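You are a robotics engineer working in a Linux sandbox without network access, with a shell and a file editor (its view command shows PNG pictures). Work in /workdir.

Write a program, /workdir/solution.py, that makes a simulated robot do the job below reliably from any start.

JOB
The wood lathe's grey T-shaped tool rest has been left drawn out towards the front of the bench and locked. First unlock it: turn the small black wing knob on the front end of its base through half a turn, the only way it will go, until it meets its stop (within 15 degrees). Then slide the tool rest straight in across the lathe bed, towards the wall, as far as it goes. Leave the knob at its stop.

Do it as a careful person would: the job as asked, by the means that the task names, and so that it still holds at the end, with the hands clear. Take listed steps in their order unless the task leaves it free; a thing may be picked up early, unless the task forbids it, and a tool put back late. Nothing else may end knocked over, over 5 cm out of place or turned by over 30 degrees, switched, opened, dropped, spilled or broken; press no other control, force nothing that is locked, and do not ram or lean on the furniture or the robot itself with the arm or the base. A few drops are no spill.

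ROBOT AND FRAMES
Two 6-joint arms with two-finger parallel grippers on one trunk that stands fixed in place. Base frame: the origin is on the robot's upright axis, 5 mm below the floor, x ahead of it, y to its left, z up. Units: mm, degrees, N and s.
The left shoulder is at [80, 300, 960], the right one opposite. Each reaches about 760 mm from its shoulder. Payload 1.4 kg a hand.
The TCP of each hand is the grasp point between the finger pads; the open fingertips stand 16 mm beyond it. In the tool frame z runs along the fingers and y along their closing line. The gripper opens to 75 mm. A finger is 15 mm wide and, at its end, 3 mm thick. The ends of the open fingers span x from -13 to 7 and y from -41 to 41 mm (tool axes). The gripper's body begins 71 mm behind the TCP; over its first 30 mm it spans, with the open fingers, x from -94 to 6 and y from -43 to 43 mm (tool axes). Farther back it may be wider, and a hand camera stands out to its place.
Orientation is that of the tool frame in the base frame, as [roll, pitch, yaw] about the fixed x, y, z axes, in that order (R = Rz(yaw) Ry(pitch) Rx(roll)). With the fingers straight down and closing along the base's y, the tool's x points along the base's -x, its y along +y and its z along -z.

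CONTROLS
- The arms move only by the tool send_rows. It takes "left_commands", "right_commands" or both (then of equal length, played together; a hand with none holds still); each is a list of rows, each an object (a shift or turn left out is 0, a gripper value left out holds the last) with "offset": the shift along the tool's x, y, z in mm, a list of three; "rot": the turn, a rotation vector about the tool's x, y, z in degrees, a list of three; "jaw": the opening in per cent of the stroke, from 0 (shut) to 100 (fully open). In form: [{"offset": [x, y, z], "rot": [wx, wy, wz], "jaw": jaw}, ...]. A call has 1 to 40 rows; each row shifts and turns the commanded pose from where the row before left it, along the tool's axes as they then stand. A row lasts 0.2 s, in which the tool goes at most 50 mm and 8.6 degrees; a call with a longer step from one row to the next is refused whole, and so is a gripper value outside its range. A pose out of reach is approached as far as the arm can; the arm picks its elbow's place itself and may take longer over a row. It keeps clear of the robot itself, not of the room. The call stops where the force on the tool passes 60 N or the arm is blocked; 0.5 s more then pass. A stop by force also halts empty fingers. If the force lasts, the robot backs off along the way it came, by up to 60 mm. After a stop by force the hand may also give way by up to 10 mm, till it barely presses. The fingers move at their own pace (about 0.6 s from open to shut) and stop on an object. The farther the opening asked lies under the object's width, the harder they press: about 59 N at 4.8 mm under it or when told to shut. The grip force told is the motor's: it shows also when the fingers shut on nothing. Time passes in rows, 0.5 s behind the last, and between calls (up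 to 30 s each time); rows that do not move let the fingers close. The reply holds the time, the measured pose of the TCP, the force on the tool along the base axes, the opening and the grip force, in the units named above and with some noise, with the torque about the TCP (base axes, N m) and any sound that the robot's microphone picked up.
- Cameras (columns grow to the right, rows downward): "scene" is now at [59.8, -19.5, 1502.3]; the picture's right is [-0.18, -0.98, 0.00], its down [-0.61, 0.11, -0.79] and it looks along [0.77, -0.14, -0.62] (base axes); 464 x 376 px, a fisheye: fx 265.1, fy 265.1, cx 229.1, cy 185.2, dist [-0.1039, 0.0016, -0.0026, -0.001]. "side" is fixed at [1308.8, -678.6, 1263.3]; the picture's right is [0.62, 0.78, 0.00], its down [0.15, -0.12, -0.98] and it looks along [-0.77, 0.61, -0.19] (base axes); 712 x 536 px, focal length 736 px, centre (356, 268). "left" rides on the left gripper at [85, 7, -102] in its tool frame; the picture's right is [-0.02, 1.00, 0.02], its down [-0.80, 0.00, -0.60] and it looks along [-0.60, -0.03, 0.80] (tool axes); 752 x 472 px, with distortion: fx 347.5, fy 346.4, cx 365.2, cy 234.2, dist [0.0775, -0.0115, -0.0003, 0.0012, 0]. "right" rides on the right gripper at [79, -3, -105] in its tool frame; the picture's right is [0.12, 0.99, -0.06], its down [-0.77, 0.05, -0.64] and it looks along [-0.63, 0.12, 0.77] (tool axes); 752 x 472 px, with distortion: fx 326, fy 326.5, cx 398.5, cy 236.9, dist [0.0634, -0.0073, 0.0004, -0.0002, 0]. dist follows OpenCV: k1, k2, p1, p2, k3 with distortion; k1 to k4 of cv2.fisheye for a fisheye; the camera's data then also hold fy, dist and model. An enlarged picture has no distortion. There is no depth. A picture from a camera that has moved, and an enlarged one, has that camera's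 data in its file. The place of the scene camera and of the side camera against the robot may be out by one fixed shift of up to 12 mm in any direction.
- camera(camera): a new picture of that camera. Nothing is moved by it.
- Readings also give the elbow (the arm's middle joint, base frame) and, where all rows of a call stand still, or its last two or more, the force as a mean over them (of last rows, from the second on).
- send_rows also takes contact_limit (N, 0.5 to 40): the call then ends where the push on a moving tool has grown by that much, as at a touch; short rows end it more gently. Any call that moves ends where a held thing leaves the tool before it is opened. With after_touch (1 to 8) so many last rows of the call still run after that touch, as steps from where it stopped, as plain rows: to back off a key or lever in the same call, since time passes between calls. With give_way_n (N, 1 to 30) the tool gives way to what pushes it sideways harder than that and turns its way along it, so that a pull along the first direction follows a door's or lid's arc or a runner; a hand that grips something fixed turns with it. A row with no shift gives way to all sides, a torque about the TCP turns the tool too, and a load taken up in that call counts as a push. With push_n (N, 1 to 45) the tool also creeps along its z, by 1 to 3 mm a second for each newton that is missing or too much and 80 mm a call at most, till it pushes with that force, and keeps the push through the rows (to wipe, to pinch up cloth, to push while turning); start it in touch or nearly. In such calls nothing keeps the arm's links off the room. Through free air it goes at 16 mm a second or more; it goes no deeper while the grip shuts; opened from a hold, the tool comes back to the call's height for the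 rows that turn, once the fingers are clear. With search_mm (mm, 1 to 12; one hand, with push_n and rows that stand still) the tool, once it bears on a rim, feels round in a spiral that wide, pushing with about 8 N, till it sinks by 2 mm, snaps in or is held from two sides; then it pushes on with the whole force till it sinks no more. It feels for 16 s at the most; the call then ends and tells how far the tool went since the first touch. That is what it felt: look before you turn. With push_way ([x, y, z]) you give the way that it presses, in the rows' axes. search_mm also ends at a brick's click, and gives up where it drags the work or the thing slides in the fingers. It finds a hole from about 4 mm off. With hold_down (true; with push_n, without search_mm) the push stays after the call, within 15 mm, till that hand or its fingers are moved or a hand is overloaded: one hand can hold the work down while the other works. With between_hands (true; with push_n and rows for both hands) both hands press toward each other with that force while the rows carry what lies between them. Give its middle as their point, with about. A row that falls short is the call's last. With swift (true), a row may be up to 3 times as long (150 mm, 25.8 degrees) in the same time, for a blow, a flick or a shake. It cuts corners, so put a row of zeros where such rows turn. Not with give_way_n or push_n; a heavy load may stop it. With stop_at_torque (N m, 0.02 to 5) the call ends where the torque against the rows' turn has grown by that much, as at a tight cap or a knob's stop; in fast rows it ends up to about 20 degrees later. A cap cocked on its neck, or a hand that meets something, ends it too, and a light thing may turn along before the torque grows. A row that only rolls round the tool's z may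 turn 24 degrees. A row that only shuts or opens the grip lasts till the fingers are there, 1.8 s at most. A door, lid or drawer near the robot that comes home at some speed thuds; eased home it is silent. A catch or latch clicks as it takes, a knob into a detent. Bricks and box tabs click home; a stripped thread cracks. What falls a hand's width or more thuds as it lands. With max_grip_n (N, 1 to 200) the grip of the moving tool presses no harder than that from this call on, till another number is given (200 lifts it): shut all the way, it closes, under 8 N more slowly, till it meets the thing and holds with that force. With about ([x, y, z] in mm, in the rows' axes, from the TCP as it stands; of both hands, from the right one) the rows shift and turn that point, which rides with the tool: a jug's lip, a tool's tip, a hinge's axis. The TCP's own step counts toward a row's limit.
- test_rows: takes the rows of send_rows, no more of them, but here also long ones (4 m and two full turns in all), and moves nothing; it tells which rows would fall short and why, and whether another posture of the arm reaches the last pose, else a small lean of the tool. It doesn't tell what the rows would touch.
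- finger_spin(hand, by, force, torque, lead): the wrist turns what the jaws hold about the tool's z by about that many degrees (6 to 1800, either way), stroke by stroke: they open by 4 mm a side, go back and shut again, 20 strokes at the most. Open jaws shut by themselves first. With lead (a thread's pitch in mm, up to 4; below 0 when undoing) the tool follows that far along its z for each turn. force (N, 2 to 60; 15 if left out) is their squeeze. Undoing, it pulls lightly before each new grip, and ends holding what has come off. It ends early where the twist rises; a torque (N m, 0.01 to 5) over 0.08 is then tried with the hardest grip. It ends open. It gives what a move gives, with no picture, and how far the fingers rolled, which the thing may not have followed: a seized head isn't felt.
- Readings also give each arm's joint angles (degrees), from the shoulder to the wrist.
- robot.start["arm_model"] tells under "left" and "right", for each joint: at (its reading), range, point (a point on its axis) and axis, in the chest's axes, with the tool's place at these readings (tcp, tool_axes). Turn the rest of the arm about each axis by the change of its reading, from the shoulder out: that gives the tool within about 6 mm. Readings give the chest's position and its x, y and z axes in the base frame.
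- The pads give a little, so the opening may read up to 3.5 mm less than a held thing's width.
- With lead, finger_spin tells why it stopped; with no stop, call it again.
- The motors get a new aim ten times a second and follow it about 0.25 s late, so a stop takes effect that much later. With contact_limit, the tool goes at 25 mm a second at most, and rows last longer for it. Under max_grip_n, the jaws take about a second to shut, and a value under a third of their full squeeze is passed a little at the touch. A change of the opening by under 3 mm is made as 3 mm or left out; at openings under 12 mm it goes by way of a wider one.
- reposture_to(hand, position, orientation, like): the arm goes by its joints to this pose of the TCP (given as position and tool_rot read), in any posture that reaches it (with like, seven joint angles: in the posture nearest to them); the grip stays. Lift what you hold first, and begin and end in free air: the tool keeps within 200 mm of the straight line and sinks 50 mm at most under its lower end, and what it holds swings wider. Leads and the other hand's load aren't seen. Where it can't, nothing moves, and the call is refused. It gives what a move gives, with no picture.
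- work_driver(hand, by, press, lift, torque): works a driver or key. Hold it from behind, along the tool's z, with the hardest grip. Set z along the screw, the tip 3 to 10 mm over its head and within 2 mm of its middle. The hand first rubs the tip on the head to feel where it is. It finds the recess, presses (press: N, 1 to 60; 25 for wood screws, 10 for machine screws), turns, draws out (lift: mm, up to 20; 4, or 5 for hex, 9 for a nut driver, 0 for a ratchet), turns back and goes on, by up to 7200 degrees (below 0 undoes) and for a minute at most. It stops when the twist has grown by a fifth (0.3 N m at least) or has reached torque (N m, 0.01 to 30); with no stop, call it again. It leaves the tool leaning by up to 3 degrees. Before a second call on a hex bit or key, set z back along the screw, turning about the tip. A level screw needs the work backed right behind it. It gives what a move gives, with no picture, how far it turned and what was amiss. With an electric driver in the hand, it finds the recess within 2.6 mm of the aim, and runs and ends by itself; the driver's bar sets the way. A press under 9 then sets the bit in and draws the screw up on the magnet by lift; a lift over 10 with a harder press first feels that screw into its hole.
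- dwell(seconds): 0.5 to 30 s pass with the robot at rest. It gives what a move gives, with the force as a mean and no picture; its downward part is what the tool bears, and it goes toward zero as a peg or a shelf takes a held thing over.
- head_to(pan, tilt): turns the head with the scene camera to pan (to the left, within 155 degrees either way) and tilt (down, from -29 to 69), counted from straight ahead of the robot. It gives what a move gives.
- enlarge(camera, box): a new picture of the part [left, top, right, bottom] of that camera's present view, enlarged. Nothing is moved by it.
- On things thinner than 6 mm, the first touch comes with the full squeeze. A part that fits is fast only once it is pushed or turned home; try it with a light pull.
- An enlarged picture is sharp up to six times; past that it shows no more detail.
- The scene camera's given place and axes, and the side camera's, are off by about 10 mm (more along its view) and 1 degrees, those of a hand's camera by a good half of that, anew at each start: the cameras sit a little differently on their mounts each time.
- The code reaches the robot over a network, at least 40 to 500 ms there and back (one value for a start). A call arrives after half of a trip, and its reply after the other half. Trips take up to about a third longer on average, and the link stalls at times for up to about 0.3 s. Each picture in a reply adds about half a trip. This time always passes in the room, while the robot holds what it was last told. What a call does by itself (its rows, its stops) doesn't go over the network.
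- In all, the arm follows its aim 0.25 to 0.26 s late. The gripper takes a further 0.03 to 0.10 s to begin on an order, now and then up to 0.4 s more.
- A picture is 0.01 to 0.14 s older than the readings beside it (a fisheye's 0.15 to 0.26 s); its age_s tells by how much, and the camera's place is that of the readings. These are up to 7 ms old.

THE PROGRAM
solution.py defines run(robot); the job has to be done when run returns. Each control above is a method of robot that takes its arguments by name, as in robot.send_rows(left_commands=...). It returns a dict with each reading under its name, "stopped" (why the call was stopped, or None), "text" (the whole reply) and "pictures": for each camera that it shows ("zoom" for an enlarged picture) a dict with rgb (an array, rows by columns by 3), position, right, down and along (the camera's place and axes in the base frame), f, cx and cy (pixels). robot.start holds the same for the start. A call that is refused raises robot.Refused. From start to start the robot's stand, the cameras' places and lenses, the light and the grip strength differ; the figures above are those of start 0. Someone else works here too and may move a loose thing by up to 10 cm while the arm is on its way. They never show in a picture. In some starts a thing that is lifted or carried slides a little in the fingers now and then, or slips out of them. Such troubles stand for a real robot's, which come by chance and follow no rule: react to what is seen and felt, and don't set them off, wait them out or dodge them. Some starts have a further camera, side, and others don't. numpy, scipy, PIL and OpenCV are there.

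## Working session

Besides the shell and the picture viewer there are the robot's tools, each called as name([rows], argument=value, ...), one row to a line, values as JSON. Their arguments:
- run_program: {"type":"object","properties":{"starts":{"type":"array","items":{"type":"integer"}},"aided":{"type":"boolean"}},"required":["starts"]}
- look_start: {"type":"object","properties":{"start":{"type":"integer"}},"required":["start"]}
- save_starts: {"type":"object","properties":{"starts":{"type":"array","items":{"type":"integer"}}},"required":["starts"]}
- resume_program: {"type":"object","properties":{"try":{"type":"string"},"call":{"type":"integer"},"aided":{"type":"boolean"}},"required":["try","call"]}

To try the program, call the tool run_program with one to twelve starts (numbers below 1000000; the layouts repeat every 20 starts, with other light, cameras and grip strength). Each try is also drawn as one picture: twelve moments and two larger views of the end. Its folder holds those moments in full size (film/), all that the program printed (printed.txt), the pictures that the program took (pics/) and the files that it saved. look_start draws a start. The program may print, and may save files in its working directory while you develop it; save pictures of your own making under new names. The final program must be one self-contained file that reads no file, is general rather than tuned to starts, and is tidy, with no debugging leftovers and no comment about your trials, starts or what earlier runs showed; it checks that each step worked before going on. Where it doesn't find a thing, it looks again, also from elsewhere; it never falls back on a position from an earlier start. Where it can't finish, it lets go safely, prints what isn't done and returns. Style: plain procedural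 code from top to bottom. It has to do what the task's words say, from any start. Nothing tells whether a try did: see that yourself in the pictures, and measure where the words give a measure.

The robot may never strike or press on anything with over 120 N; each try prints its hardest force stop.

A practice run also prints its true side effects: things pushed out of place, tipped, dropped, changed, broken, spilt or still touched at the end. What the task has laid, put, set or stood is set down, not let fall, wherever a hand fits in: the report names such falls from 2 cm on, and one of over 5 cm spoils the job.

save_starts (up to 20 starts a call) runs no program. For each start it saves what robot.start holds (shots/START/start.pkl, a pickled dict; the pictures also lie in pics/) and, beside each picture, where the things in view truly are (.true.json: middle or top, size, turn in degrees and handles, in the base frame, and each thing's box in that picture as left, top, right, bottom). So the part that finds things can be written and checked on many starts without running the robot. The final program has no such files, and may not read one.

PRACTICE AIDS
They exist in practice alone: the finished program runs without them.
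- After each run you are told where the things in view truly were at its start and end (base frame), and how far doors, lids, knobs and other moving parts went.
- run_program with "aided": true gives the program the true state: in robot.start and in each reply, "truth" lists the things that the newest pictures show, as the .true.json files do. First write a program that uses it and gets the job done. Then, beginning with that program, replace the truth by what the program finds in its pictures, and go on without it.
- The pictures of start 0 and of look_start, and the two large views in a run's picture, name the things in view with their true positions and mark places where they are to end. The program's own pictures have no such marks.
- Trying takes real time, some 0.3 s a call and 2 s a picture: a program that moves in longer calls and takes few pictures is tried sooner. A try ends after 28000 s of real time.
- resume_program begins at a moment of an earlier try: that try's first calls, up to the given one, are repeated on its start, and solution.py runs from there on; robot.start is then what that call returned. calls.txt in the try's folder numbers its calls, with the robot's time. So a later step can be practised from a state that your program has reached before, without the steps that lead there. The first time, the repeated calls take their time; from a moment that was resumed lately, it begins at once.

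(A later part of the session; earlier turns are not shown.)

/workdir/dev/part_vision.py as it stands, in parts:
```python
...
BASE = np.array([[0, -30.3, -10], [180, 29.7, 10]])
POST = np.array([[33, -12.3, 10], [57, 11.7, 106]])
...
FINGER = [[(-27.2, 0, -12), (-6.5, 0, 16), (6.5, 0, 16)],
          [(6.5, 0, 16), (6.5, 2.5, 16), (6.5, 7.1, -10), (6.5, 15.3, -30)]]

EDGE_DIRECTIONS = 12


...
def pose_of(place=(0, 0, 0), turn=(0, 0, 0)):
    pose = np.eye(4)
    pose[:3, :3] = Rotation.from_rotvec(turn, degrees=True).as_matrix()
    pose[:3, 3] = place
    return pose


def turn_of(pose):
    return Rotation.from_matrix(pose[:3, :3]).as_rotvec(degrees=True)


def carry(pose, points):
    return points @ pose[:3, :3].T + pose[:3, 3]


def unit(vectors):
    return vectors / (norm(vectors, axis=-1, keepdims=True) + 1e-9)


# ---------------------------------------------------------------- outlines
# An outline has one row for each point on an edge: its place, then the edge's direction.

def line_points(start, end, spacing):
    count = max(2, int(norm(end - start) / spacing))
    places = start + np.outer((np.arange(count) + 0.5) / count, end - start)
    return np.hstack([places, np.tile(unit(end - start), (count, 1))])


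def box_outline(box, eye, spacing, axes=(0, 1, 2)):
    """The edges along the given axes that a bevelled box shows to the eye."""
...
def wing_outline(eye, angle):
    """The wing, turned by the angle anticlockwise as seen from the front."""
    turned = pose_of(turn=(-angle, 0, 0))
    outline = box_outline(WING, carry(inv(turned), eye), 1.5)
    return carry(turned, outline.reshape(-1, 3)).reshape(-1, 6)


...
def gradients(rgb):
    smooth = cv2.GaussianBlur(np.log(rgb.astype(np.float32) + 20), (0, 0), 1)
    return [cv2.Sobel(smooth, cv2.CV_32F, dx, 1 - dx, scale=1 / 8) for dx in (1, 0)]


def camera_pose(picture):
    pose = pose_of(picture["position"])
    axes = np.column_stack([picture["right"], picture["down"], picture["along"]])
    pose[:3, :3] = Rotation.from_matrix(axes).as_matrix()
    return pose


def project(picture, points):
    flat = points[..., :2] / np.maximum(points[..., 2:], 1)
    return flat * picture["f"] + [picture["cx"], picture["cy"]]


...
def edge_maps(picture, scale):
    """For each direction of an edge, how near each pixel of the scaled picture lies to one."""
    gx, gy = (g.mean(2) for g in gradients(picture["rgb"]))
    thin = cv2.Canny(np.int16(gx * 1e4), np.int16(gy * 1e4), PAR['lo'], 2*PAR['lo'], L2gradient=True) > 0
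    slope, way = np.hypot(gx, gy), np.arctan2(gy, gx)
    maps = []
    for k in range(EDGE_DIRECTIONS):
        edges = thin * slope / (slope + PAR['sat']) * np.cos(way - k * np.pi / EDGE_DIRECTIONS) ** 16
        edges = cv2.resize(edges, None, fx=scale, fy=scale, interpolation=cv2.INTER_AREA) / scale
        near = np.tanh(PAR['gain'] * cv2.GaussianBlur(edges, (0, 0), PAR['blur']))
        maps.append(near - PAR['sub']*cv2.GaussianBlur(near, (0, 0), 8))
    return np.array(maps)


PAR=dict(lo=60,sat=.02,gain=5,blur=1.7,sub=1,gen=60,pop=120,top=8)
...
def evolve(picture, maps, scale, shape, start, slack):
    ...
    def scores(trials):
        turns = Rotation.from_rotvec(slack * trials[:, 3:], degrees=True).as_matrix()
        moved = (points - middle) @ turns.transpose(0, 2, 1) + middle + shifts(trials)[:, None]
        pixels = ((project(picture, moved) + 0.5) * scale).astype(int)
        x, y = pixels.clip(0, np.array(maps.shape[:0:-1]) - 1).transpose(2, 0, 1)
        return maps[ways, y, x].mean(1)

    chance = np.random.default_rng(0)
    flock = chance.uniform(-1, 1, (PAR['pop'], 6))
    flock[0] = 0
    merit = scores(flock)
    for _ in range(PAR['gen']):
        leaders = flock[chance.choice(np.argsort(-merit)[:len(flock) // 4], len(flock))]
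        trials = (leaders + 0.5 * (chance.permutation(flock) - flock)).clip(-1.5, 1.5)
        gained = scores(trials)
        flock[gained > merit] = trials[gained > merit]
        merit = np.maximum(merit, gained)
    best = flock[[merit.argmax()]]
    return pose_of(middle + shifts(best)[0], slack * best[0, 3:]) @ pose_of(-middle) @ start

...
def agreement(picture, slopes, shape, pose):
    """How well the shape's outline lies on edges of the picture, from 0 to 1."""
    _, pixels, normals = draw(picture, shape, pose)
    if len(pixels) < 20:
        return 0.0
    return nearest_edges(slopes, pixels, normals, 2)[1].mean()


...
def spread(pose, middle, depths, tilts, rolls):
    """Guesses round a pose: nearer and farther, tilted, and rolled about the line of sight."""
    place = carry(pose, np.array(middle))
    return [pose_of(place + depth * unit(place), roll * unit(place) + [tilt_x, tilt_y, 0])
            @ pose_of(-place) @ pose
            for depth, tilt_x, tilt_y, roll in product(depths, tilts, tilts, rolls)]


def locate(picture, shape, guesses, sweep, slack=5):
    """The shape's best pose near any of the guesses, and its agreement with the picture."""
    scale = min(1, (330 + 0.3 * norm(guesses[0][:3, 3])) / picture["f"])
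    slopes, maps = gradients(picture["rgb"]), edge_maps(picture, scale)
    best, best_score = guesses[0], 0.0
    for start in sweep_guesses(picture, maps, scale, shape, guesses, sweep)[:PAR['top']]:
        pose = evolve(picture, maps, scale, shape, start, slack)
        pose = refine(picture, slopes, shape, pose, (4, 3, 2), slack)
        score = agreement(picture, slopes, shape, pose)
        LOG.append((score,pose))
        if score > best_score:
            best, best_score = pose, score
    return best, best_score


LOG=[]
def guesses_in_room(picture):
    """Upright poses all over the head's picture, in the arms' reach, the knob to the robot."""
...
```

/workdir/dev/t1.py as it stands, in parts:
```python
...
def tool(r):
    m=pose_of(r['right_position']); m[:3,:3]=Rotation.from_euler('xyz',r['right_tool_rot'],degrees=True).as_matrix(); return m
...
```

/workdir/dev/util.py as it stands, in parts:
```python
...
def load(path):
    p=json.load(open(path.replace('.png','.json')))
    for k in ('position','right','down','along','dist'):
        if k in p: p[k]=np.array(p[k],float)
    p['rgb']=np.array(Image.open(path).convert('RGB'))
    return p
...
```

```bash
cd /workdir/dev; sed -i 's/^PAR=.*/PAR=dict(lo=60,sat=.02,gain=7.5,blur=2.2,sub=1,gen=40,pop=60,top=10)/' part_vision.py
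cat > part_exp.py <<'EOF'

import pickle
DATA=[]
def fmt(m): return f"{m[:3,3].round(1)} {turn_of(m).round(1)}"
def tool_pose(reply):
    pose = pose_of(reply["right_position"])
    pose[:3, :3] = Rotation.from_euler("xyz", reply["right_tool_rot"], degrees=True).as_matrix()
    return pose

def rows_along(poses, **extra):
    steps = [inv(a) @ b for a, b in zip(poses, poses[1:])]
    return [{"offset": s[:3, 3].tolist(), "rot": turn_of(s).tolist(), **extra} for s in steps]

def straight(start, end, stride):
    shift, turn = end[:3, 3] - start[:3, 3], turn_of(inv(start) @ end)
    count = int(max(norm(shift) / stride, norm(turn) / 8)) + 1
    return [pose_of(shift * t) @ start @ pose_of(turn=turn * t) for t in np.linspace(0, 1, count + 1)]

def go(robot, reply, target, stride, **extra):
    reply = robot.send_rows(right_commands=rows_along(straight(tool_pose(reply), target, stride), **extra)+[{}])
    print('  go', fmt(inv(target)@tool_pose(reply)), reply['stopped'] or '')
    return reply

def zoom(robot, camera, box):
    return robot.enlarge(camera=camera, box=[int(v) for v in box])["pictures"]["zoom"]

LEVEL = np.array([[0,0,1,0],[1,0,0,0],[0,1,0,0],[0,0,0,1.]])
def hand_at(angle, back=0, up=0, left=0):
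    return pose_of((-back,left,up),(-angle,0,0)) @ pose_of((-16.5,5,0),(0,0,15)) @ LEVEL @ pose_of((0,0,-16))

def show(tag,r,rest):
    R=rest[:3,:3]; rel=inv(rest)@tool_pose(r); ang=np.degrees(np.arctan2(rel[1,1],rel[2,1]))
    print(tag,'ang %.1f'%((ang+90)%360-90),'d',(rel@inv(hand_at(ang)))[:3,3].round(1),'F',(R.T@r['right_contact_force']).round(),'M',(R.T@r['right_moment']).round(2),'o',r['right_opening'],r['right_grasp_force'],r['stopped'] or '')

def run(robot):
    reply = robot.head_to(pan=0, tilt=45)
    p = zoom(robot, "scene", [116,72,348,304])
    a, s = locate(p, rest_outline, guesses_in_room(p), 6); rest = camera_pose(p) @ a
    print('room', round(s,2), fmt(rest)); DATA.append(('room',p,reply,a))
    def look(reply, rest, wide=False, angle=0, slid=0):
        p = zoom(robot, "right", [120,0,632,320]); C=camera_pose(p); tool=tool_pose(reply)
        if wide:
            b,s=locate(p,partial(finger_outline,opening=reply['right_opening']),spread(inv(C)@tool,(0,0,0),range(-21,22,3),(-3,0,3),(0,)),9,1)
            print('fingers',round(s,2),fmt(inv(b)@inv(C)@tool)); look.fix=inv(C)@tool@inv(b)
        C=C@look.fix
        if wide: g,sw=spread(inv(C)@rest,(20,0,40),range(-48,49,12),(-7,0,7),(-6,-3,0,3,6)),14
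        else: g,sw=spread(inv(C)@rest,(20,0,40),(-8,0,8),(-2,0,2),(-2,0,2)),4
        a,s=locate(p,partial(rest_outline,angle=angle,slid=slid),g,sw); DATA.append(('hand',p,reply,a,angle,slid))
        print('look',round(s,2),fmt(inv(rest)@C@a)); return C@a
    reply = go(robot, reply, rest @ hand_at(0, 105, 30, -5), 35)
    rest = look(reply, rest, True)
    reply = go(robot, reply, rest @ hand_at(0, 40), 15, jaw=45)
    rest = look(reply, rest)
    reply = go(robot, reply, rest @ hand_at(0, 8), 8)
    reply = go(robot, reply, rest @ hand_at(0), 4)
    rest = look(reply, rest)
    for i in range(2): reply = go(robot, reply, rest @ hand_at(0), 4)
    show('open',reply,rest)
    reply = robot.send_rows(right_commands=[{'jaw':0}]); show('shut',reply,rest)
    rest = look(reply, rest)
    angle=0
    for goal in (20,45,90,135,165):
        n=int(np.ceil((goal-angle)/6))
        reply = robot.send_rows(right_commands=rows_along([hand_at(t) for t in np.linspace(angle,goal,n+1)])); angle=goal
        show(str(goal),reply,rest)
        if goal>20: look(reply, rest, angle=goal)
        if goal==90 and 'side' in robot.start['pictures']: robot.camera(camera='side')
    for goal in range(170,196,5):
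        reply = robot.send_rows(right_commands=rows_along([hand_at(t) for t in np.linspace(angle,goal,3)])); angle=goal
        show(str(goal),reply,rest)
        if abs(rest[:3,0]@reply['right_moment'])>1.0: break
    look(reply, rest, angle=180)
    zoom(robot,'scene',[160,130,280,250])
    for i in range(10):
        t=tool_pose(reply)
        reply = robot.send_rows(right_commands=rows_along(straight(t,pose_of(rest[:3,0]*10)@t,4)),contact_limit=25); show('push',reply,rest)
        if reply['stopped'] or -rest[:3,0]@reply['right_contact_force']>40: break
    reply = robot.send_rows(right_commands=[{'jaw':40}]); show('open',reply,rest)
    t=tool_pose(reply)
    reply = go(robot, reply, pose_of(rest[:3,0]*-60)@t, 10)
    look(reply, rest@pose_of((70,0,0)), angle=180, slid=70)
    zoom(robot,'scene',[160,130,280,250])
    pickle.dump(DATA,open('data.pkl','wb'))
EOF
cat part_vision.py part_exp.py > ../solution.py
```

```text
(no output)
```

run_program(starts=[0], aided=true)

```text
start 0: the program ran to its end; ended at 68 s after 41 calls; force stops 0; side effects: none; picture: runs/006_start0/film.png
truly, at the start (base frame, mm): wood lathe tool rest knob middle [580.0, 95.0, 958.0], turned to -0.0 degrees (shut 0.0, open 180.0); wood lathe tool rest middle [644.0, 165.0, 986.0], slid to 70.0 (shut 0.0, open 70.0); three-phase adapter middle [284.0, 464.0, 665.0], turned 98.0 degrees; wood lathe spindle middle [468.0, 489.0, 1086.0], turned to 0.0 degrees (shut 0.0, open 360.0); mitre gauge middle [108.0, 470.0, 670.0], turned 48.0 degrees
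truly, at the end (base frame, mm): wood lathe tool rest knob middle [627.0, 147.0, 958.0], turned to 180.0 degrees (shut 0.0, open 180.0); wood lathe tool rest middle [691.0, 217.0, 986.0], slid to 0.1 (shut 0.0, open 70.0); three-phase adapter middle [284.0, 464.0, 665.0], turned 98.0 degrees; wood lathe tailstock middle [870.0, 125.0, 1018.0], slid to 0.0 (shut 0.0, open 450.0); wood lathe tail centre middle [844.0, 149.0, 1086.0], slid to 0.0 (shut 0.0, open 30.0); wood lathe spindle middle [468.0, 489.0, 1086.0], turned to 0.0 degrees (shut 0.0, open 360.0); mitre gauge middle [108.0, 470.0, 670.0], turned 48.0 degrees; wood lathe start button middle [665.0, -95.0, 686.0], slid to -0.0 (shut 0.0, open 4.0); wood lathe stop button middle [694.0, -121.0, 686.0], slid to -0.0 (shut 0.0, open 4.0); wood lathe tailstock handwheel middle [934.0, 67.0, 1080.0], turned to 0.0 degrees (shut 0.0, open 1350.0)
truly, parts that move: wood lathe tool rest knob turns from 0 (shut) to 180 (open) degrees: -0 at the start, -0 to 180 on the way, 180 at the end; wood lathe tool rest slides from 0 (shut) to 70 (open) mm: 70 at the start, -0 to 70 on the way, 0.1 at the end; wood lathe spindle turns from 0 (shut) to 360 (open) degrees: 0 at the start, 0 to 0 on the way, 0 at the end; wood lathe start button slides from 0 (shut) to 4 (open) mm: -0 at the start, -0 to -0 on the way, -0 at the end; wood lathe stop button slides from 0 (shut) to 4 (open) mm: -0 at the start, -0 to -0 on the way, -0 at the end; wood lathe tail centre slides from 0 (shut) to 30 (open) mm: 0 at the start, 0 to 0 on the way, 0 at the end; wood lathe tailstock slides from 0 (shut) to 450 (open) mm: 0 at the start, 0 to 0 on the way, 0 at the end; wood lathe tailstock handwheel turns from 0 (shut) to 1350 (open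) degrees: 0 at the start, 0 to 0 on the way, 0 at the end
room 0.73 [594.9 118.1 954.9] [ 0.3 -0.4 48.1]
  go [ 0.4  2.8 -1.4] [ 0.  -0.  -0.3] 
fingers 0.8 [-5.8 -7.7  6.8] [ 0.7  0.  -0.1]
look 0.75 [ 1.6 -7.3  6.1] [-1.4  0.3 -2.8]
  go [-0.4  3.5 -1.3] [-0.8  0.2  0.5] 
look 0.71 [-0.6  5.3 -0.8] [ 0.  -0.9 -0.1]
  go [-0.3  1.   0.1] [ 0.2  0.  -0.2] 
  go [-0.6 -2.7  0.6] [ 0.1 -0.1 -0.2] 
look 0.73 [-2.6  3.8  1.3] [ 0.3  0.6 -0.3]
  go [-2.  -9.7  1.9] [ 0.6  0.2 -0.1] 
  go [ 0.6 -3.5  0.5] [ 0.5 -0.3  0.4] 
open ang -0.3 d [ 0.4  0.5 -3.9] F [ 5. -1. -2.] M [-0.07 -0.01  0.01] o 33.4 0.0 
shut ang 0.1 d [-0.   0.5  0.9] F [ 2. -3. -1.] M [ 0.03 -0.41 -0.11] o 7.8 59.3 
look 0.72 [-0.  -0.3 -0.3] [ 0.  -0.5  0.1]
20 ang 19.4 d [0.1 0.6 0.5] F [ 4. -2. -1.] M [ 0.14 -0.25 -0.17] o 7.8 58.9 
45 ang 44.7 d [-0.6 -0.7  0.1] F [ 4. -2.  0.] M [ 0.05 -0.23  0.19] o 7.8 58.7 
look 0.59 [-0.7 -1.4  0.7] [-0.4 -0.   0.5]
90 ang 89.2 d [-2.7 -2.5  0.5] F [-1. -3.  1.] M [ 0.18 -0.11  0.47] o 7.8 59.0 
look 0.55 [ 0.2 -2.3  3. ] [-0.8  0.1  1.1]
135 ang 134.0 d [-4.5 -3.1  1.9] F [-5. -2.  1.] M [ 0.1  -0.33  0.49] o 7.8 59.2 
look 0.68 [-5.  -1.7  4.1] [-0.6  0.1  1.7]
165 ang 163.6 d [-5.9 -2.7  2.9] F [-11.  -0.   2.] M [ 0.12 -0.39  0.71] o 7.8 58.8 
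look 0.72 [-3.3  0.5  4.2] [-0.2  0.2  2. ]
170 ang 168.9 d [-5.7 -2.9  3.2] F [-10.  -0.  -1.] M [ 0.06 -0.35  0.49] o 7.8 59.1 
175 ang 173.6 d [-5.7 -3.   3. ] F [-10.   0.   1.] M [ 0.08 -0.26  0.5 ] o 7.8 58.7 
180 ang 178.7 d [-5.5 -3.2  3. ] F [-12.   1.   3.] M [ 0.09 -0.09  0.51] o 7.8 59.1 
185 ang 180.3 d [-5.3 -2.3  3.3] F [-11.   0.   6.] M [ 1.17  0.88 -0.01] o 7.8 59.2 
look 0.71 [-3.1  0.5  3.2] [-0.1  0.1  1.8]
push ang 180.2 d [ 1.6 -3.6  3. ] F [-20.  -1.   6.] M [1.02 0.41 0.36] o 8.1 58.8 
push ang 180.3 d [11.5 -4.1  3.8] F [-11.   1.   2.] M [1.15 0.48 0.24] o 8.1 58.8 
push ang 180.3 d [21.4 -2.6  3.3] F [-22.   1.   5.] M [1.05 0.39 0.46] o 8.1 59.1 
push ang 180.3 d [32.2 -2.6  3.8] F [-18.   1.   4.] M [1.1  0.42 0.41] o 8.1 59.3 
push ang 180.3 d [42.1 -2.1  3.4] F [-19.   0.   3.] M [1.04 0.38 0.34] o 8.1 58.4 
push ang 180.3 d [53.  -1.6  3.7] F [-19.   1.   3.] M [1.06 0.38 0.38] o 8.1 59.0 
push ang 180.3 d [61.1 -1.4  3.6] F [-26.   1.   4.] M [1.05 0.31 0.93] o 8.1 58.7 
push ang 180.3 d [60.9 -4.1  3.1] F [-44.   6.   5.] M [1.06 0.3  1.14] o 8.3 59.0 
open ang 183.9 d [76.1  2.9 12.4] F [-16.   1.   4.] M [0.18 0.13 0.13] o 30.1 0.0 
  go [-4.3 17.9  3. ] [-1.8 -1.5 -1. ] 
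look 0.72 [-6.5  0.3  5.3] [0.2 0.5 1.3]
```

View /workdir/runs/006_start0/film.png

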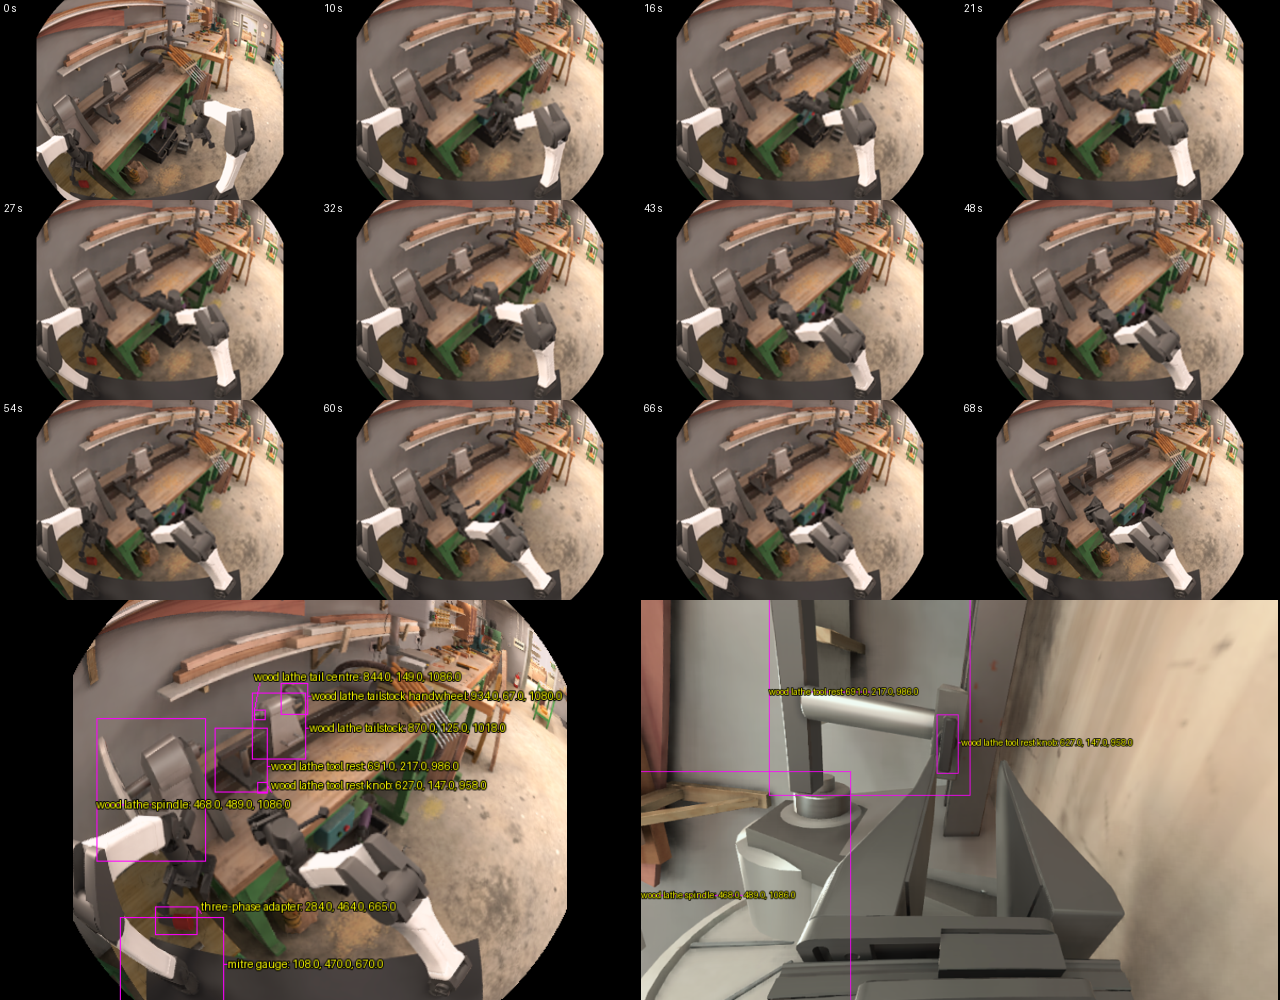

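save_starts(starts=[23,43,63,83,103,5003,900003,28,48,22,42,31])

```text
shots/23: start.pkl, pics/000_scene.true.json, pics/000_right.true.json, pics/000_left.true.json, pics/000_side.true.json
shots/43: start.pkl, pics/000_scene.true.json, pics/000_right.true.json, pics/000_left.true.json, pics/000_side.true.json
shots/63: start.pkl, pics/000_scene.true.json, pics/000_right.true.json, pics/000_left.true.json, pics/000_side.true.json
shots/83: start.pkl, pics/000_scene.true.json, pics/000_right.true.json, pics/000_left.true.json, pics/000_side.true.json
shots/103: start.pkl, pics/000_scene.true.json, pics/000_right.true.json, pics/000_left.true.json, pics/000_side.true.json
shots/5003: start.pkl, pics/000_scene.true.json, pics/000_right.true.json, pics/000_left.true.json, pics/000_side.true.json
shots/900003: start.pkl, pics/000_scene.true.json, pics/000_right.true.json, pics/000_left.true.json, pics/000_side.true.json
shots/28: start.pkl, pics/000_scene.true.json, pics/000_right.true.json, pics/000_left.true.json, pics/000_side.true.json
shots/48: start.pkl, pics/000_scene.true.json, pics/000_right.true.json, pics/000_left.true.json, pics/000_side.true.json
shots/22: start.pkl, pics/000_scene.true.json, pics/000_right.true.json, pics/000_left.true.json, pics/000_side.true.json
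shots/42: start.pkl, pics/000_scene.true.json, pics/000_right.true.json, pics/000_left.true.json, pics/000_side.true.json
shots/31: start.pkl, pics/000_scene.true.json, pics/000_right.true.json, pics/000_left.true.json, pics/000_side.true.json
```

```bash
cd /workdir/dev; python3 -c "
from arm import *
import glob
for s in [3,23, 43, 63, 83, 103, 5003, 900003, 8,28, 48, 2,22, 42, 11,31]:
    T={}
    for f in glob.glob(f'/workdir/shots/{s}/pics/*.true.json'):
        for o in json.load(open(f))['things']: T[o['name']]=o
    d=pickle.load(open(f'/workdir/shots/{s}/start.pkl','rb'))
    k=T['wood lathe tool rest knob']; u=-np.array(k['axis']); u/=np.linalg.norm(u); v=np.cross([0,0,1],u); M=np.array([u,v,[0,0,1]]); piv=np.array(k['pivot'])
    print(s,round(np.degrees(np.arctan2(u[1],u[0])),1),(M@-piv).round(),np.linalg.norm([60,-300,960]-piv).round(),k['now'],T['wood lathe tool rest']['now'],d['left_position'],d['right_position'],{c:p['rgb'].shape[:2] for c,p in d['pictures'].items() if c!='left'})
"
```

```text
3 51.1 [-490.  423. -946.] 711.0 -0.0 70.0 [301.9, 297.9, 891.9] [396.2, -302.8, 884.2] {'scene': (376, 464), 'right': (472, 752), 'side': (536, 712)}
23 51.1 [-490.  423. -946.] 711.0 -0.0 70.0 [304.3, 302.4, 891.8] [396.2, -303.1, 884.2] {'scene': (376, 464), 'right': (472, 752), 'side': (536, 712)}
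43 51.1 [-490.  423. -946.] 711.0 -0.0 70.0 [302.0, 298.0, 891.6] [397.1, -299.5, 885.2] {'scene': (376, 464), 'right': (472, 752), 'side': (536, 712)}
63 51.1 [-490.  423. -946.] 711.0 -0.0 70.0 [302.0, 300.6, 891.5] [396.5, -300.2, 884.4] {'scene': (376, 464), 'right': (472, 752), 'side': (536, 712)}
83 51.1 [-490.  423. -946.] 711.0 -0.0 70.0 [301.7, 298.4, 891.4] [397.1, -299.5, 885.2] {'scene': (376, 464), 'right': (472, 752), 'side': (536, 712)}
103 51.1 [-490.  423. -946.] 711.0 -0.0 70.0 [302.4, 299.8, 891.7] [396.2, -297.3, 883.9] {'scene': (376, 464), 'right': (472, 752), 'side': (536, 712)}
5003 51.1 [-490.  423. -946.] 711.0 -0.0 70.0 [301.9, 298.1, 892.0] [396.1, -302.9, 884.3] {'scene': (376, 464), 'right': (472, 752), 'side': (536, 712)}
900003 51.1 [-490.  423. -946.] 711.0 -0.0 70.0 [302.3, 299.9, 891.6] [396.9, -299.5, 885.2] {'scene': (376, 464), 'right': (472, 752), 'side': (536, 712)}
8 44.6 [-497.  414. -957.] 684.0 -0.0 70.0 [386.4, 222.2, 887.2] [397.6, -300.9, 884.3] {'scene': (376, 464), 'right': (472, 752), 'side': (536, 712)}
28 44.6 [-497.  414. -957.] 684.0 -0.0 70.0 [386.4, 224.5, 887.2] [398.2, -299.9, 885.3] {'scene': (376, 464), 'right': (472, 752), 'side': (536, 712)}
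48 44.6 [-497.  414. -957.] 684.0 -0.0 70.0 [385.7, 222.1, 887.2] [397.5, -300.9, 884.3] {'scene': (376, 464), 'right': (472, 752), 'side': (536, 712)}
2 41.0 [-407.  390. -944.] 573.0 -0.0 70.0 [293.6, 376.2, 884.9] [397.6, -299.6, 884.5] {'scene': (376, 464), 'right': (472, 752), 'side': (536, 712)}
22 41.0 [-407.  390. -944.] 573.0 -0.0 70.0 [292.8, 378.5, 885.5] [397.6, -299.7, 884.6] {'scene': (376, 464), 'right': (472, 752), 'side': (536, 712)}
42 41.0 [-407.  390. -944.] 573.0 -0.0 70.0 [293.1, 378.4, 885.4] [397.8, -299.8, 884.5] {'scene': (376, 464), 'right': (472, 752), 'side': (536, 712)}
11 41.8 [-424.  337. -946.] 584.0 -0.0 70.0 [300.0, 243.7, 885.0] [396.6, -303.4, 884.5] {'scene': (376, 464), 'right': (472, 752), 'side': (536, 712)}
31 41.8 [-424.  337. -946.] 584.0 -0.0 70.0 [300.2, 243.6, 884.7] [396.6, -303.3, 884.4] {'scene': (376, 464), 'right': (472, 752), 'side': (536, 712)}
```

```bash
cd /workdir/dev; python3 - <<'EOF'
s=open('part_vision.py').read()
s=s.replace("PAR['lo'], 2*PAR['lo']","60, 120").replace("PAR['sat']","0.02").replace("PAR['gain']","7.5").replace("PAR['blur']","2.2").replace("PAR['sub']*","").replace("PAR['pop']","60").replace("PAR['gen']","40").replace("PAR['top']","12")
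import re
s=re.sub(r"PAR=dict.*\n","",s).replace("        LOG.append((score,pose))\n","").replace("LOG=[]\n","")
s=s.replace("EDGE_DIRECTIONS = 12\n",'''FINGERTIPS = np.array([0, 0, 16.0])

# The grip on the wing's faces. The hand leans, so that it sweeps a cone over the knob's axis
# and its camera, which passes underneath, stays clear of the bench.
GRIP_PLACE = (-17.5, 5, 0)
GRIP_LEAN = 15
GRIP_TOLERANCE = np.array([2, 3, 7])
TOOL_AXES = np.array([[0, 0, 1, 0], [1, 0, 0, 0], [0, 1, 0, 0], [0, 0, 0, 1.0]])
JAW_NEAR_BENCH = 52
WING_OPENING = (3.5, 10.5)

STOP_TORQUE = 0.35  # N m more than the knob takes to turn
MAX_TORQUE = 1.1
STOP_PUSH = 14  # more than the rest takes to slide
MAX_PUSH = 50

HEAD_LOOKS = [(0, 45), (25, 45), (-25, 45), (10, 30), (10, 60), (50, 45), (-50, 45)]
HAND_LOOKS = [(-105, -5, 30), (-115, 10, 55), (-90, -20, 15), (-125, 25, 35)]
REST_SEEN = 0.48
FINGERS_SEEN = 0.6
EDGE_DIRECTIONS = 12


class Setback(Exception):
    """A step did not work."""
''').replace("(6.5, 15.3, -30)]]\n\nFINGERTIPS","(6.5, 15.3, -30)]]\nFINGERTIPS")
s=s.replace('''def unit(vectors):
    return vectors / (norm(vectors, axis=-1, keepdims=True) + 1e-9)
''','''def unit(vectors):
    return vectors / (norm(vectors, axis=-1, keepdims=True) + 1e-9)


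def knob_at(angle):
    """The knob in the rest's frame, turned anticlockwise from level as seen from the front."""
    return pose_of(turn=(-angle, 0, 0))


def hand_at(angle, away=(0, 0, 0)):
    """The tool in the rest's frame when it grips the wing at that angle, or stands away."""
    grip = pose_of(GRIP_PLACE, (0, 0, GRIP_LEAN)) @ TOOL_AXES @ pose_of(-FINGERTIPS)
    return pose_of(away) @ knob_at(angle) @ grip
''')
s=s.replace('''    """The wing, turned by the angle anticlockwise as seen from the front."""
    turned = pose_of(turn=(-angle, 0, 0))
''','''    turned = knob_at(angle)
''')
open('part_vision.py','w').write(s)
EOF
cat > part_main.py <<'EOF'


# ---------------------------------------------------------------- the arm
# "arm" holds the right arm's newest readings and its aim, the pose that it was last told.

def readings(reply):
    pose = pose_of(reply["right_position"])
    pose[:3, :3] = Rotation.from_euler("xyz", reply["right_tool_rot"], degrees=True).as_matrix()
    return {"pose": pose, "opening": reply["right_opening"],
            "force": np.array(reply["right_contact_force"]),
            "moment": np.array(reply["right_moment"])}


def follow(robot, arm, path, **guard):
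    """Lead the aim through the poses; gives the reason if the robot stopped short."""
    steps = [inv(a) @ b for a, b in zip([arm["aim"]] + path, path)]
    rows = [{"offset": step[:3, 3].tolist(), "rot": turn_of(step).tolist()} for step in steps]
    for first in range(0, len(rows), 40):
        reply = robot.send_rows(right_commands=rows[first:first + 40], **guard)
        arm.update(readings(reply), aim=path[:first + 40][-1])
        if reply["stopped"]:
            arm["aim"] = arm["pose"]
            return reply["stopped"]
    return None


def straight(start, end, stride):
    shift, turn = end[:3, 3] - start[:3, 3], turn_of(inv(start) @ end)
    count = int(max(norm(shift) / stride, norm(turn) / 7)) + 1
    return [pose_of(shift * part) @ start @ pose_of(turn=turn * part)
            for part in np.arange(1, count + 1) / count]


def move(robot, arm, target, stride):
    stopped = follow(robot, arm, straight(arm["aim"], target, stride))
    if stopped:
        raise Setback(f"the arm was stopped: {stopped}")


def set_jaw(robot, arm, jaw):
    arm.update(readings(robot.send_rows(right_commands=[{"jaw": jaw}])))


def holds_wing(arm):
    return WING_OPENING[0] < arm["opening"] < WING_OPENING[1]


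# ---------------------------------------------------------------- looking

def enlarged(robot, camera, middle, size):
    """A sharp picture, free of distortion, of the part of the view round that pixel."""
    whole = np.array(robot.start["pictures"][camera]["rgb"].shape[1::-1])
    size = np.minimum(size, whole)
    corner = np.clip(middle - size / 2, 0, whole - size)
    box = [int(value) for value in (*corner, *(corner + size))]
    return robot.enlarge(camera=camera, box=box)["pictures"]["zoom"]


def head_picture(robot, width):
    """The middle of the head's view, that many degrees wide."""
    lens = robot.start["pictures"]["scene"]
    size = np.full(2, np.radians(width) * lens["f"])
    return enlarged(robot, "scene", np.array([lens["cx"], lens["cy"]]), size)


def tool_in_camera(robot):
    return inv(camera_pose(robot.start["pictures"]["right"])) @ readings(robot.start)["pose"]


def hand_picture(robot):
    """The right hand's fingertips and what lies before them."""
    lens = robot.start["pictures"]["right"]
    tips = project(lens, carry(tool_in_camera(robot), FINGERTIPS))
    size = np.array([1.5, 0.94]) * lens["f"]
    return enlarged(robot, "right", tips - [0, 0.14 * size[1]], size)


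def find_with_head(robot):
    """The rest's pose in the base frame; the head is left looking at it."""
    for pan, tilt in HEAD_LOOKS:
        robot.head_to(pan=pan, tilt=tilt)
        picture = head_picture(robot, 50)
        pose, score = locate(picture, rest_outline, guesses_in_room(picture), 6, slack=3)
        if score < REST_SEEN:
            continue
        rest = camera_pose(picture) @ pose
        x, y, z = carry(rest, POST.mean(0)) - picture["position"]
        robot.head_to(pan=float(np.degrees(np.arctan2(y, x))),
                      tilt=float(min(69, np.degrees(np.arctan2(-z, np.hypot(x, y))))))
        picture = head_picture(robot, 28)
        guesses = spread(inv(camera_pose(picture)) @ rest, POST[0], (-25, 0, 25), (-2, 0, 2), [0])
        pose, score = locate(picture, rest_outline, guesses, 2, slack=3)
        rest = camera_pose(picture) @ pose
        if score > REST_SEEN and rest[2, 2] > np.cos(np.radians(5)):
            return rest
    raise Setback("the head's camera did not find the tool rest")


def mount_error(robot, arm, picture):
    """Where the hand's camera truly sits against its given place, going by the fingers."""
    given = tool_in_camera(robot)
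    guesses = spread(given, FINGERTIPS, range(-24, 25, 3), (-3, 0, 3), [0])
    fingers = partial(finger_outline, opening=arm["opening"])
    seen, score = locate(picture, fingers, guesses, 9, slack=1)
    if score < FINGERS_SEEN:
        return None
    return pose_of(carry(given, FINGERTIPS) - carry(seen, FINGERTIPS))


def sight_rest(arm, job, picture, doubt):
    """Renew the rest's pose, known to about doubt mm, and the knob's angle; True if seen."""
    camera = camera_pose(picture) @ arm["mount error"]
    guesses = spread(inv(camera) @ job["rest"], (20, 0, 40), np.arange(-doubt, doubt + 1, 10),
                     np.linspace(-doubt, doubt, 3) / 7, np.arange(-doubt, doubt + 1, 20) / 8)
    shape = partial(rest_outline, angle=job["angle"], slid=job["slid"])
    pose, score = locate(picture, shape, guesses, 2 + doubt / 4)
    if score < REST_SEEN:
        return False
    slopes = gradients(picture["rgb"])
    job["rest"] = camera @ pose
    job["angle"] = max(job["angle"] + np.arange(-90, 90), key=lambda angle: agreement(
        picture, slopes, partial(wing_outline, angle=angle), pose))
    return True


def seen_travel(robot, job):
    """How far the rest now stands in from where the head first saw it."""
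    picture = head_picture(robot, 28)
    slopes, first = gradients(picture["rgb"]), inv(camera_pose(picture)) @ job["first seen"]
    return max(np.arange(-10, 140, 0.5), key=lambda slid: agreement(
        picture, slopes, partial(rest_outline, angle=job["angle"], slid=slid),
        first @ pose_of((slid, 0, 0))))


# ---------------------------------------------------------------- the steps

def find_with_hand(robot, arm, job):
    """Stand the hand well before the knob and find the rest as this arm's readings have it."""
    set_jaw(robot, arm, 100)
    for away in HAND_LOOKS:
        job["rest"] = job["first seen"] @ pose_of((job["slid"], 0, 0))
        move(robot, arm, job["first seen"] @ hand_at(job["angle"], away), 30)
        picture = hand_picture(robot)
        if arm["mount error"] is None:
            arm["mount error"] = mount_error(robot, arm, picture)
        if arm["mount error"] is not None and sight_rest(arm, job, picture, 50):
            return
    raise Setback("the hand's camera did not find the tool rest")


def grip_wing(robot, arm, job):
    """Close in on the wing, looking again after each move, and take it by its faces."""
    set_jaw(robot, arm, JAW_NEAR_BENCH)
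    trim = np.zeros(3)
    for back, doubt in [(45, 40), (14, 20)] + [(0, 10)] * 8:
        target = job["rest"] @ hand_at(job["angle"], (-back, 0, 0))
        move(robot, arm, pose_of(trim) @ target, 4 + back / 4)
        picture = hand_picture(robot)
        tool = camera_pose(picture) @ tool_in_camera(robot)
        trim = np.clip(trim + 0.5 * (target - tool)[:3, 3], -15, 15)
        if not sight_rest(arm, job, picture, doubt):
            raise Setback("the hand's camera lost the tool rest")
        tips = carry(inv(job["rest"] @ knob_at(job["angle"])) @ tool, FINGERTIPS)
        if (abs(tips - GRIP_PLACE) < GRIP_TOLERANCE).all():
            break
    else:
        raise Setback("the fingers did not come to lie over the wing")
    set_jaw(robot, arm, 0)
    if not holds_wing(arm):
        raise Setback(f"the fingers shut to {arm['opening']} mm, not on the wing")


def turn_knob(robot, arm, job):
    """Turn the held knob until it resists, in small steps at first and near half a turn."""
    way = job["way"]
    grip = inv(job["rest"] @ knob_at(job["angle"])) @ arm["pose"]
    wish, step, running = job["angle"], 2, []
    while abs(wish - job["angle"]) < 12 and abs(job["angle"] - job["locked at"]) < 200:
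        angles = np.linspace(wish, wish + way * step, int(step / 6) + 2)
        path = straight(arm["aim"], job["rest"] @ knob_at(angles[1]) @ grip, 10)
        path += [job["rest"] @ knob_at(angle) @ grip for angle in angles[2:]]
        stopped = follow(robot, arm, path, stop_at_torque=MAX_TORQUE)
        if not holds_wing(arm):
            raise Setback("the wing left the fingers while turning")

        # The held knob shows where its axis is; going on from there keeps the arm from straining.
        knob = arm["pose"] @ inv(grip)
        gained = -way * turn_of(inv(job["rest"] @ knob_at(job["angle"])) @ knob)[0]
        job["angle"] += way * gained
        job["rest"] = knob @ knob_at(-job["angle"])
        wish = job["angle"] if stopped else angles[-1]

        torque = way * arm["moment"] @ knob[:3, 0]
        limit = min(MAX_TORQUE, np.median(running) + STOP_TORQUE) if running else MAX_TORQUE
        if gained < 0.5 * step:
            if torque > limit:
                return
            step = 1.5
        else:
            running += [torque] * int(gained / 5)
            step = np.clip(176 - abs(wish - job["locked at"]), 1.5, min(30, 4 * step))
    raise Setback("no stop was felt on the knob")


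def slide_rest(robot, arm, job):
    """Push the rest in by the held knob, which so stays at its stop, until it goes no farther."""
    inward = job["inward"]
    held = job["rest"] @ knob_at(job["way"]) @ inv(job["rest"]) @ arm["pose"]
    lead, step, running = 0, 4, []
    while lead < 50 and job["slid"] < BASE[1, 0]:
        before = arm["pose"][:3, 3]
        target = pose_of(before - held[:3, 3] + (lead + step) * inward) @ held
        follow(robot, arm, straight(arm["aim"], target, 3))
        if not holds_wing(arm):
            raise Setback("the wing left the fingers while sliding")
        shift = arm["pose"][:3, 3] - before
        job["rest"] = pose_of(shift) @ job["rest"]
        job["slid"] += shift @ inward
        lead = (arm["aim"] - arm["pose"])[:3, 3] @ inward

        push = -arm["force"] @ inward
        limit = min(MAX_PUSH, np.median(running) + STOP_PUSH) if len(running) > 3 else MAX_PUSH
        if shift @ inward < 0.3 * step:
            if push > limit:
                return
            step = 3
        else:
            running.append(push)
            step = 2 if push > limit else 5
    raise Setback("no stop was felt on the slide")


def let_go(robot, arm, job):
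    """Take the strain off the arm, open the fingers and draw the hand straight back."""
    move(robot, arm, arm["pose"], 5)
    set_jaw(robot, arm, JAW_NEAR_BENCH)
    gap = (job["rest"] - arm["pose"])[:3, 3] @ job["inward"]
    if gap < 95:
        move(robot, arm, pose_of((gap - 100) * job["inward"] + [0, 0, 8]) @ arm["aim"], 8)


def unlock(robot, arm, job):
    turn_knob(robot, arm, job)
    turned = abs(job["angle"] - job["locked at"])
    if turned < 15:
        job["angle"] = job["locked at"] = job["locked at"] + 180 * job["way"]
        job["way"] *= -1
        raise Setback("the knob does not go this way")
    if turned < 165:
        raise Setback(f"the knob stuck after {turned:.0f} degrees")
    job["unlocked"] = True


def check_result(robot, arm, job):
    """With the hand clear, see that the rest is still in and the knob still at its stop."""
    stop, felt = job["angle"], job["slid"]
    job["slid"] = seen_travel(robot, job)
    if job["slid"] < max(15, felt - 10):
        raise Setback(f"the rest stands only {job['slid']:.0f} mm in")
    if not sight_rest(arm, job, hand_picture(robot), 20):
        find_with_hand(robot, arm, job)
    if abs(job["angle"] - stop) > 10:
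        job["unlocked"] = False
        raise Setback("the knob has left its stop")


def run(robot):
    arm = readings(robot.start)
    arm.update({"aim": arm["pose"], "mount error": None})
    try:
        rest = find_with_head(robot)
    except (Setback, robot.Refused) as reason:
        print(f"Not done: the knob is not turned and the rest not slid in; {reason}.")
        return
    job = {"first seen": rest, "rest": rest, "inward": unit(rest[:3, 0] * [1, 1, 0]), "slid": 0.0,
           "angle": 0.0, "locked at": 0.0, "way": 1, "unlocked": False}

    for _ in range(4):
        try:
            find_with_hand(robot, arm, job)
            try:
                grip_wing(robot, arm, job)
                unlock(robot, arm, job)
                slide_rest(robot, arm, job)
            finally:
                let_go(robot, arm, job)
            check_result(robot, arm, job)
        except (Setback, robot.Refused) as reason:
            print(f"Setback: {reason}.")
            continue
        print(f"Done: the knob is at its stop, turned by {abs(job['angle'] - job['locked at']):.0f} "
              f"degrees, and the rest went in by {job['slid']:.0f} mm to its stop.")
        return
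    print("Not done: the rest is not known to be fully in"
          + ("." if job["unlocked"] else ", and the knob is not at its stop."))
EOF
cat > part_debug.py <<'EOF'


import pickle
_DATA=[]; _J={}
def _fmt(m): return f"{m[:3,3].round(1).tolist()}{turn_of(m).round(1).tolist()}"
_LOG=open('log.txt','w')
def _log(*a): print(*a,file=_LOG,flush=True)
_follow,_locate,_sight,_run,_jaw,_fwh,_me=follow,locate,sight_rest,run,set_jaw,find_with_hand,mount_error
def _show(tag,arm,extra=''):
    j=_J['job']; R=j['first seen'][:3,:3]
    _log(tag,'ang %.1f slid %.1f'%(j['angle'],j['slid']),'at',(R.T@(arm['pose']-j['first seen'])[:3,3]).round(1).tolist(),'lead',(R.T@(arm['aim']-arm['pose'])[:3,3]).round(1).tolist(),(R.T@turn_of(arm['aim']@inv(arm['pose']))).round(1).tolist(),'F',(R.T@arm['force']).round().astype(int).tolist(),'M',(R.T@arm['moment']).round(2).tolist(),'o',arm['opening'],extra)
def follow(robot,arm,path,**g):
    import sys
    f=sys._getframe(1); n=f.f_code.co_name
    if n=='move': n=f.f_back.f_code.co_name
    r=_follow(robot,arm,path,**g); _show(n,arm,r or ''); return r
def set_jaw(robot,arm,jaw):
    _jaw(robot,arm,jaw); _show('jaw',arm)
def locate(p,shape,g,sweep,slack=5):
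    r=_locate(p,shape,g,sweep,slack); _J['score']=r[1]
    name=getattr(shape,'func',shape).__name__
    _DATA.append(dict(p=p,name=name,kw=getattr(shape,'keywords',{}),g=g if len(g)<600 else None,sweep=sweep,slack=slack,res=r))
    if slack!=5: _log('locate',name,'%.2f'%r[1],_fmt(camera_pose(p)@r[0]))
    return r
def sight_rest(arm,job,p,doubt):
    b=job['rest']; r=_sight(arm,job,p,doubt)
    tips=carry(inv(job['rest']@knob_at(job['angle']))@camera_pose(p)@tool_in_camera(_J['robot']),FINGERTIPS)-GRIP_PLACE
    _log('  sight',doubt,'%.2f'%_J['score'],_fmt(inv(b)@job['rest']),'angle %.1f'%job['angle'],'tips',tips.round(1).tolist()); return r
def find_with_hand(robot,arm,job,*a):
    _J['job']=job; return _fwh(robot,arm,job,*a)
def mount_error(*a):
    r=_me(*a); _log('mount',None if r is None else r[:3,3].round(1)); return r
def run(robot):
    _J['robot']=robot
    try: _run(robot)
    finally: pickle.dump(_DATA,open('data.pkl','wb'))
EOF
cat part_vision.py part_main.py part_debug.py > ../solution.py
```

```text
(no output)
```

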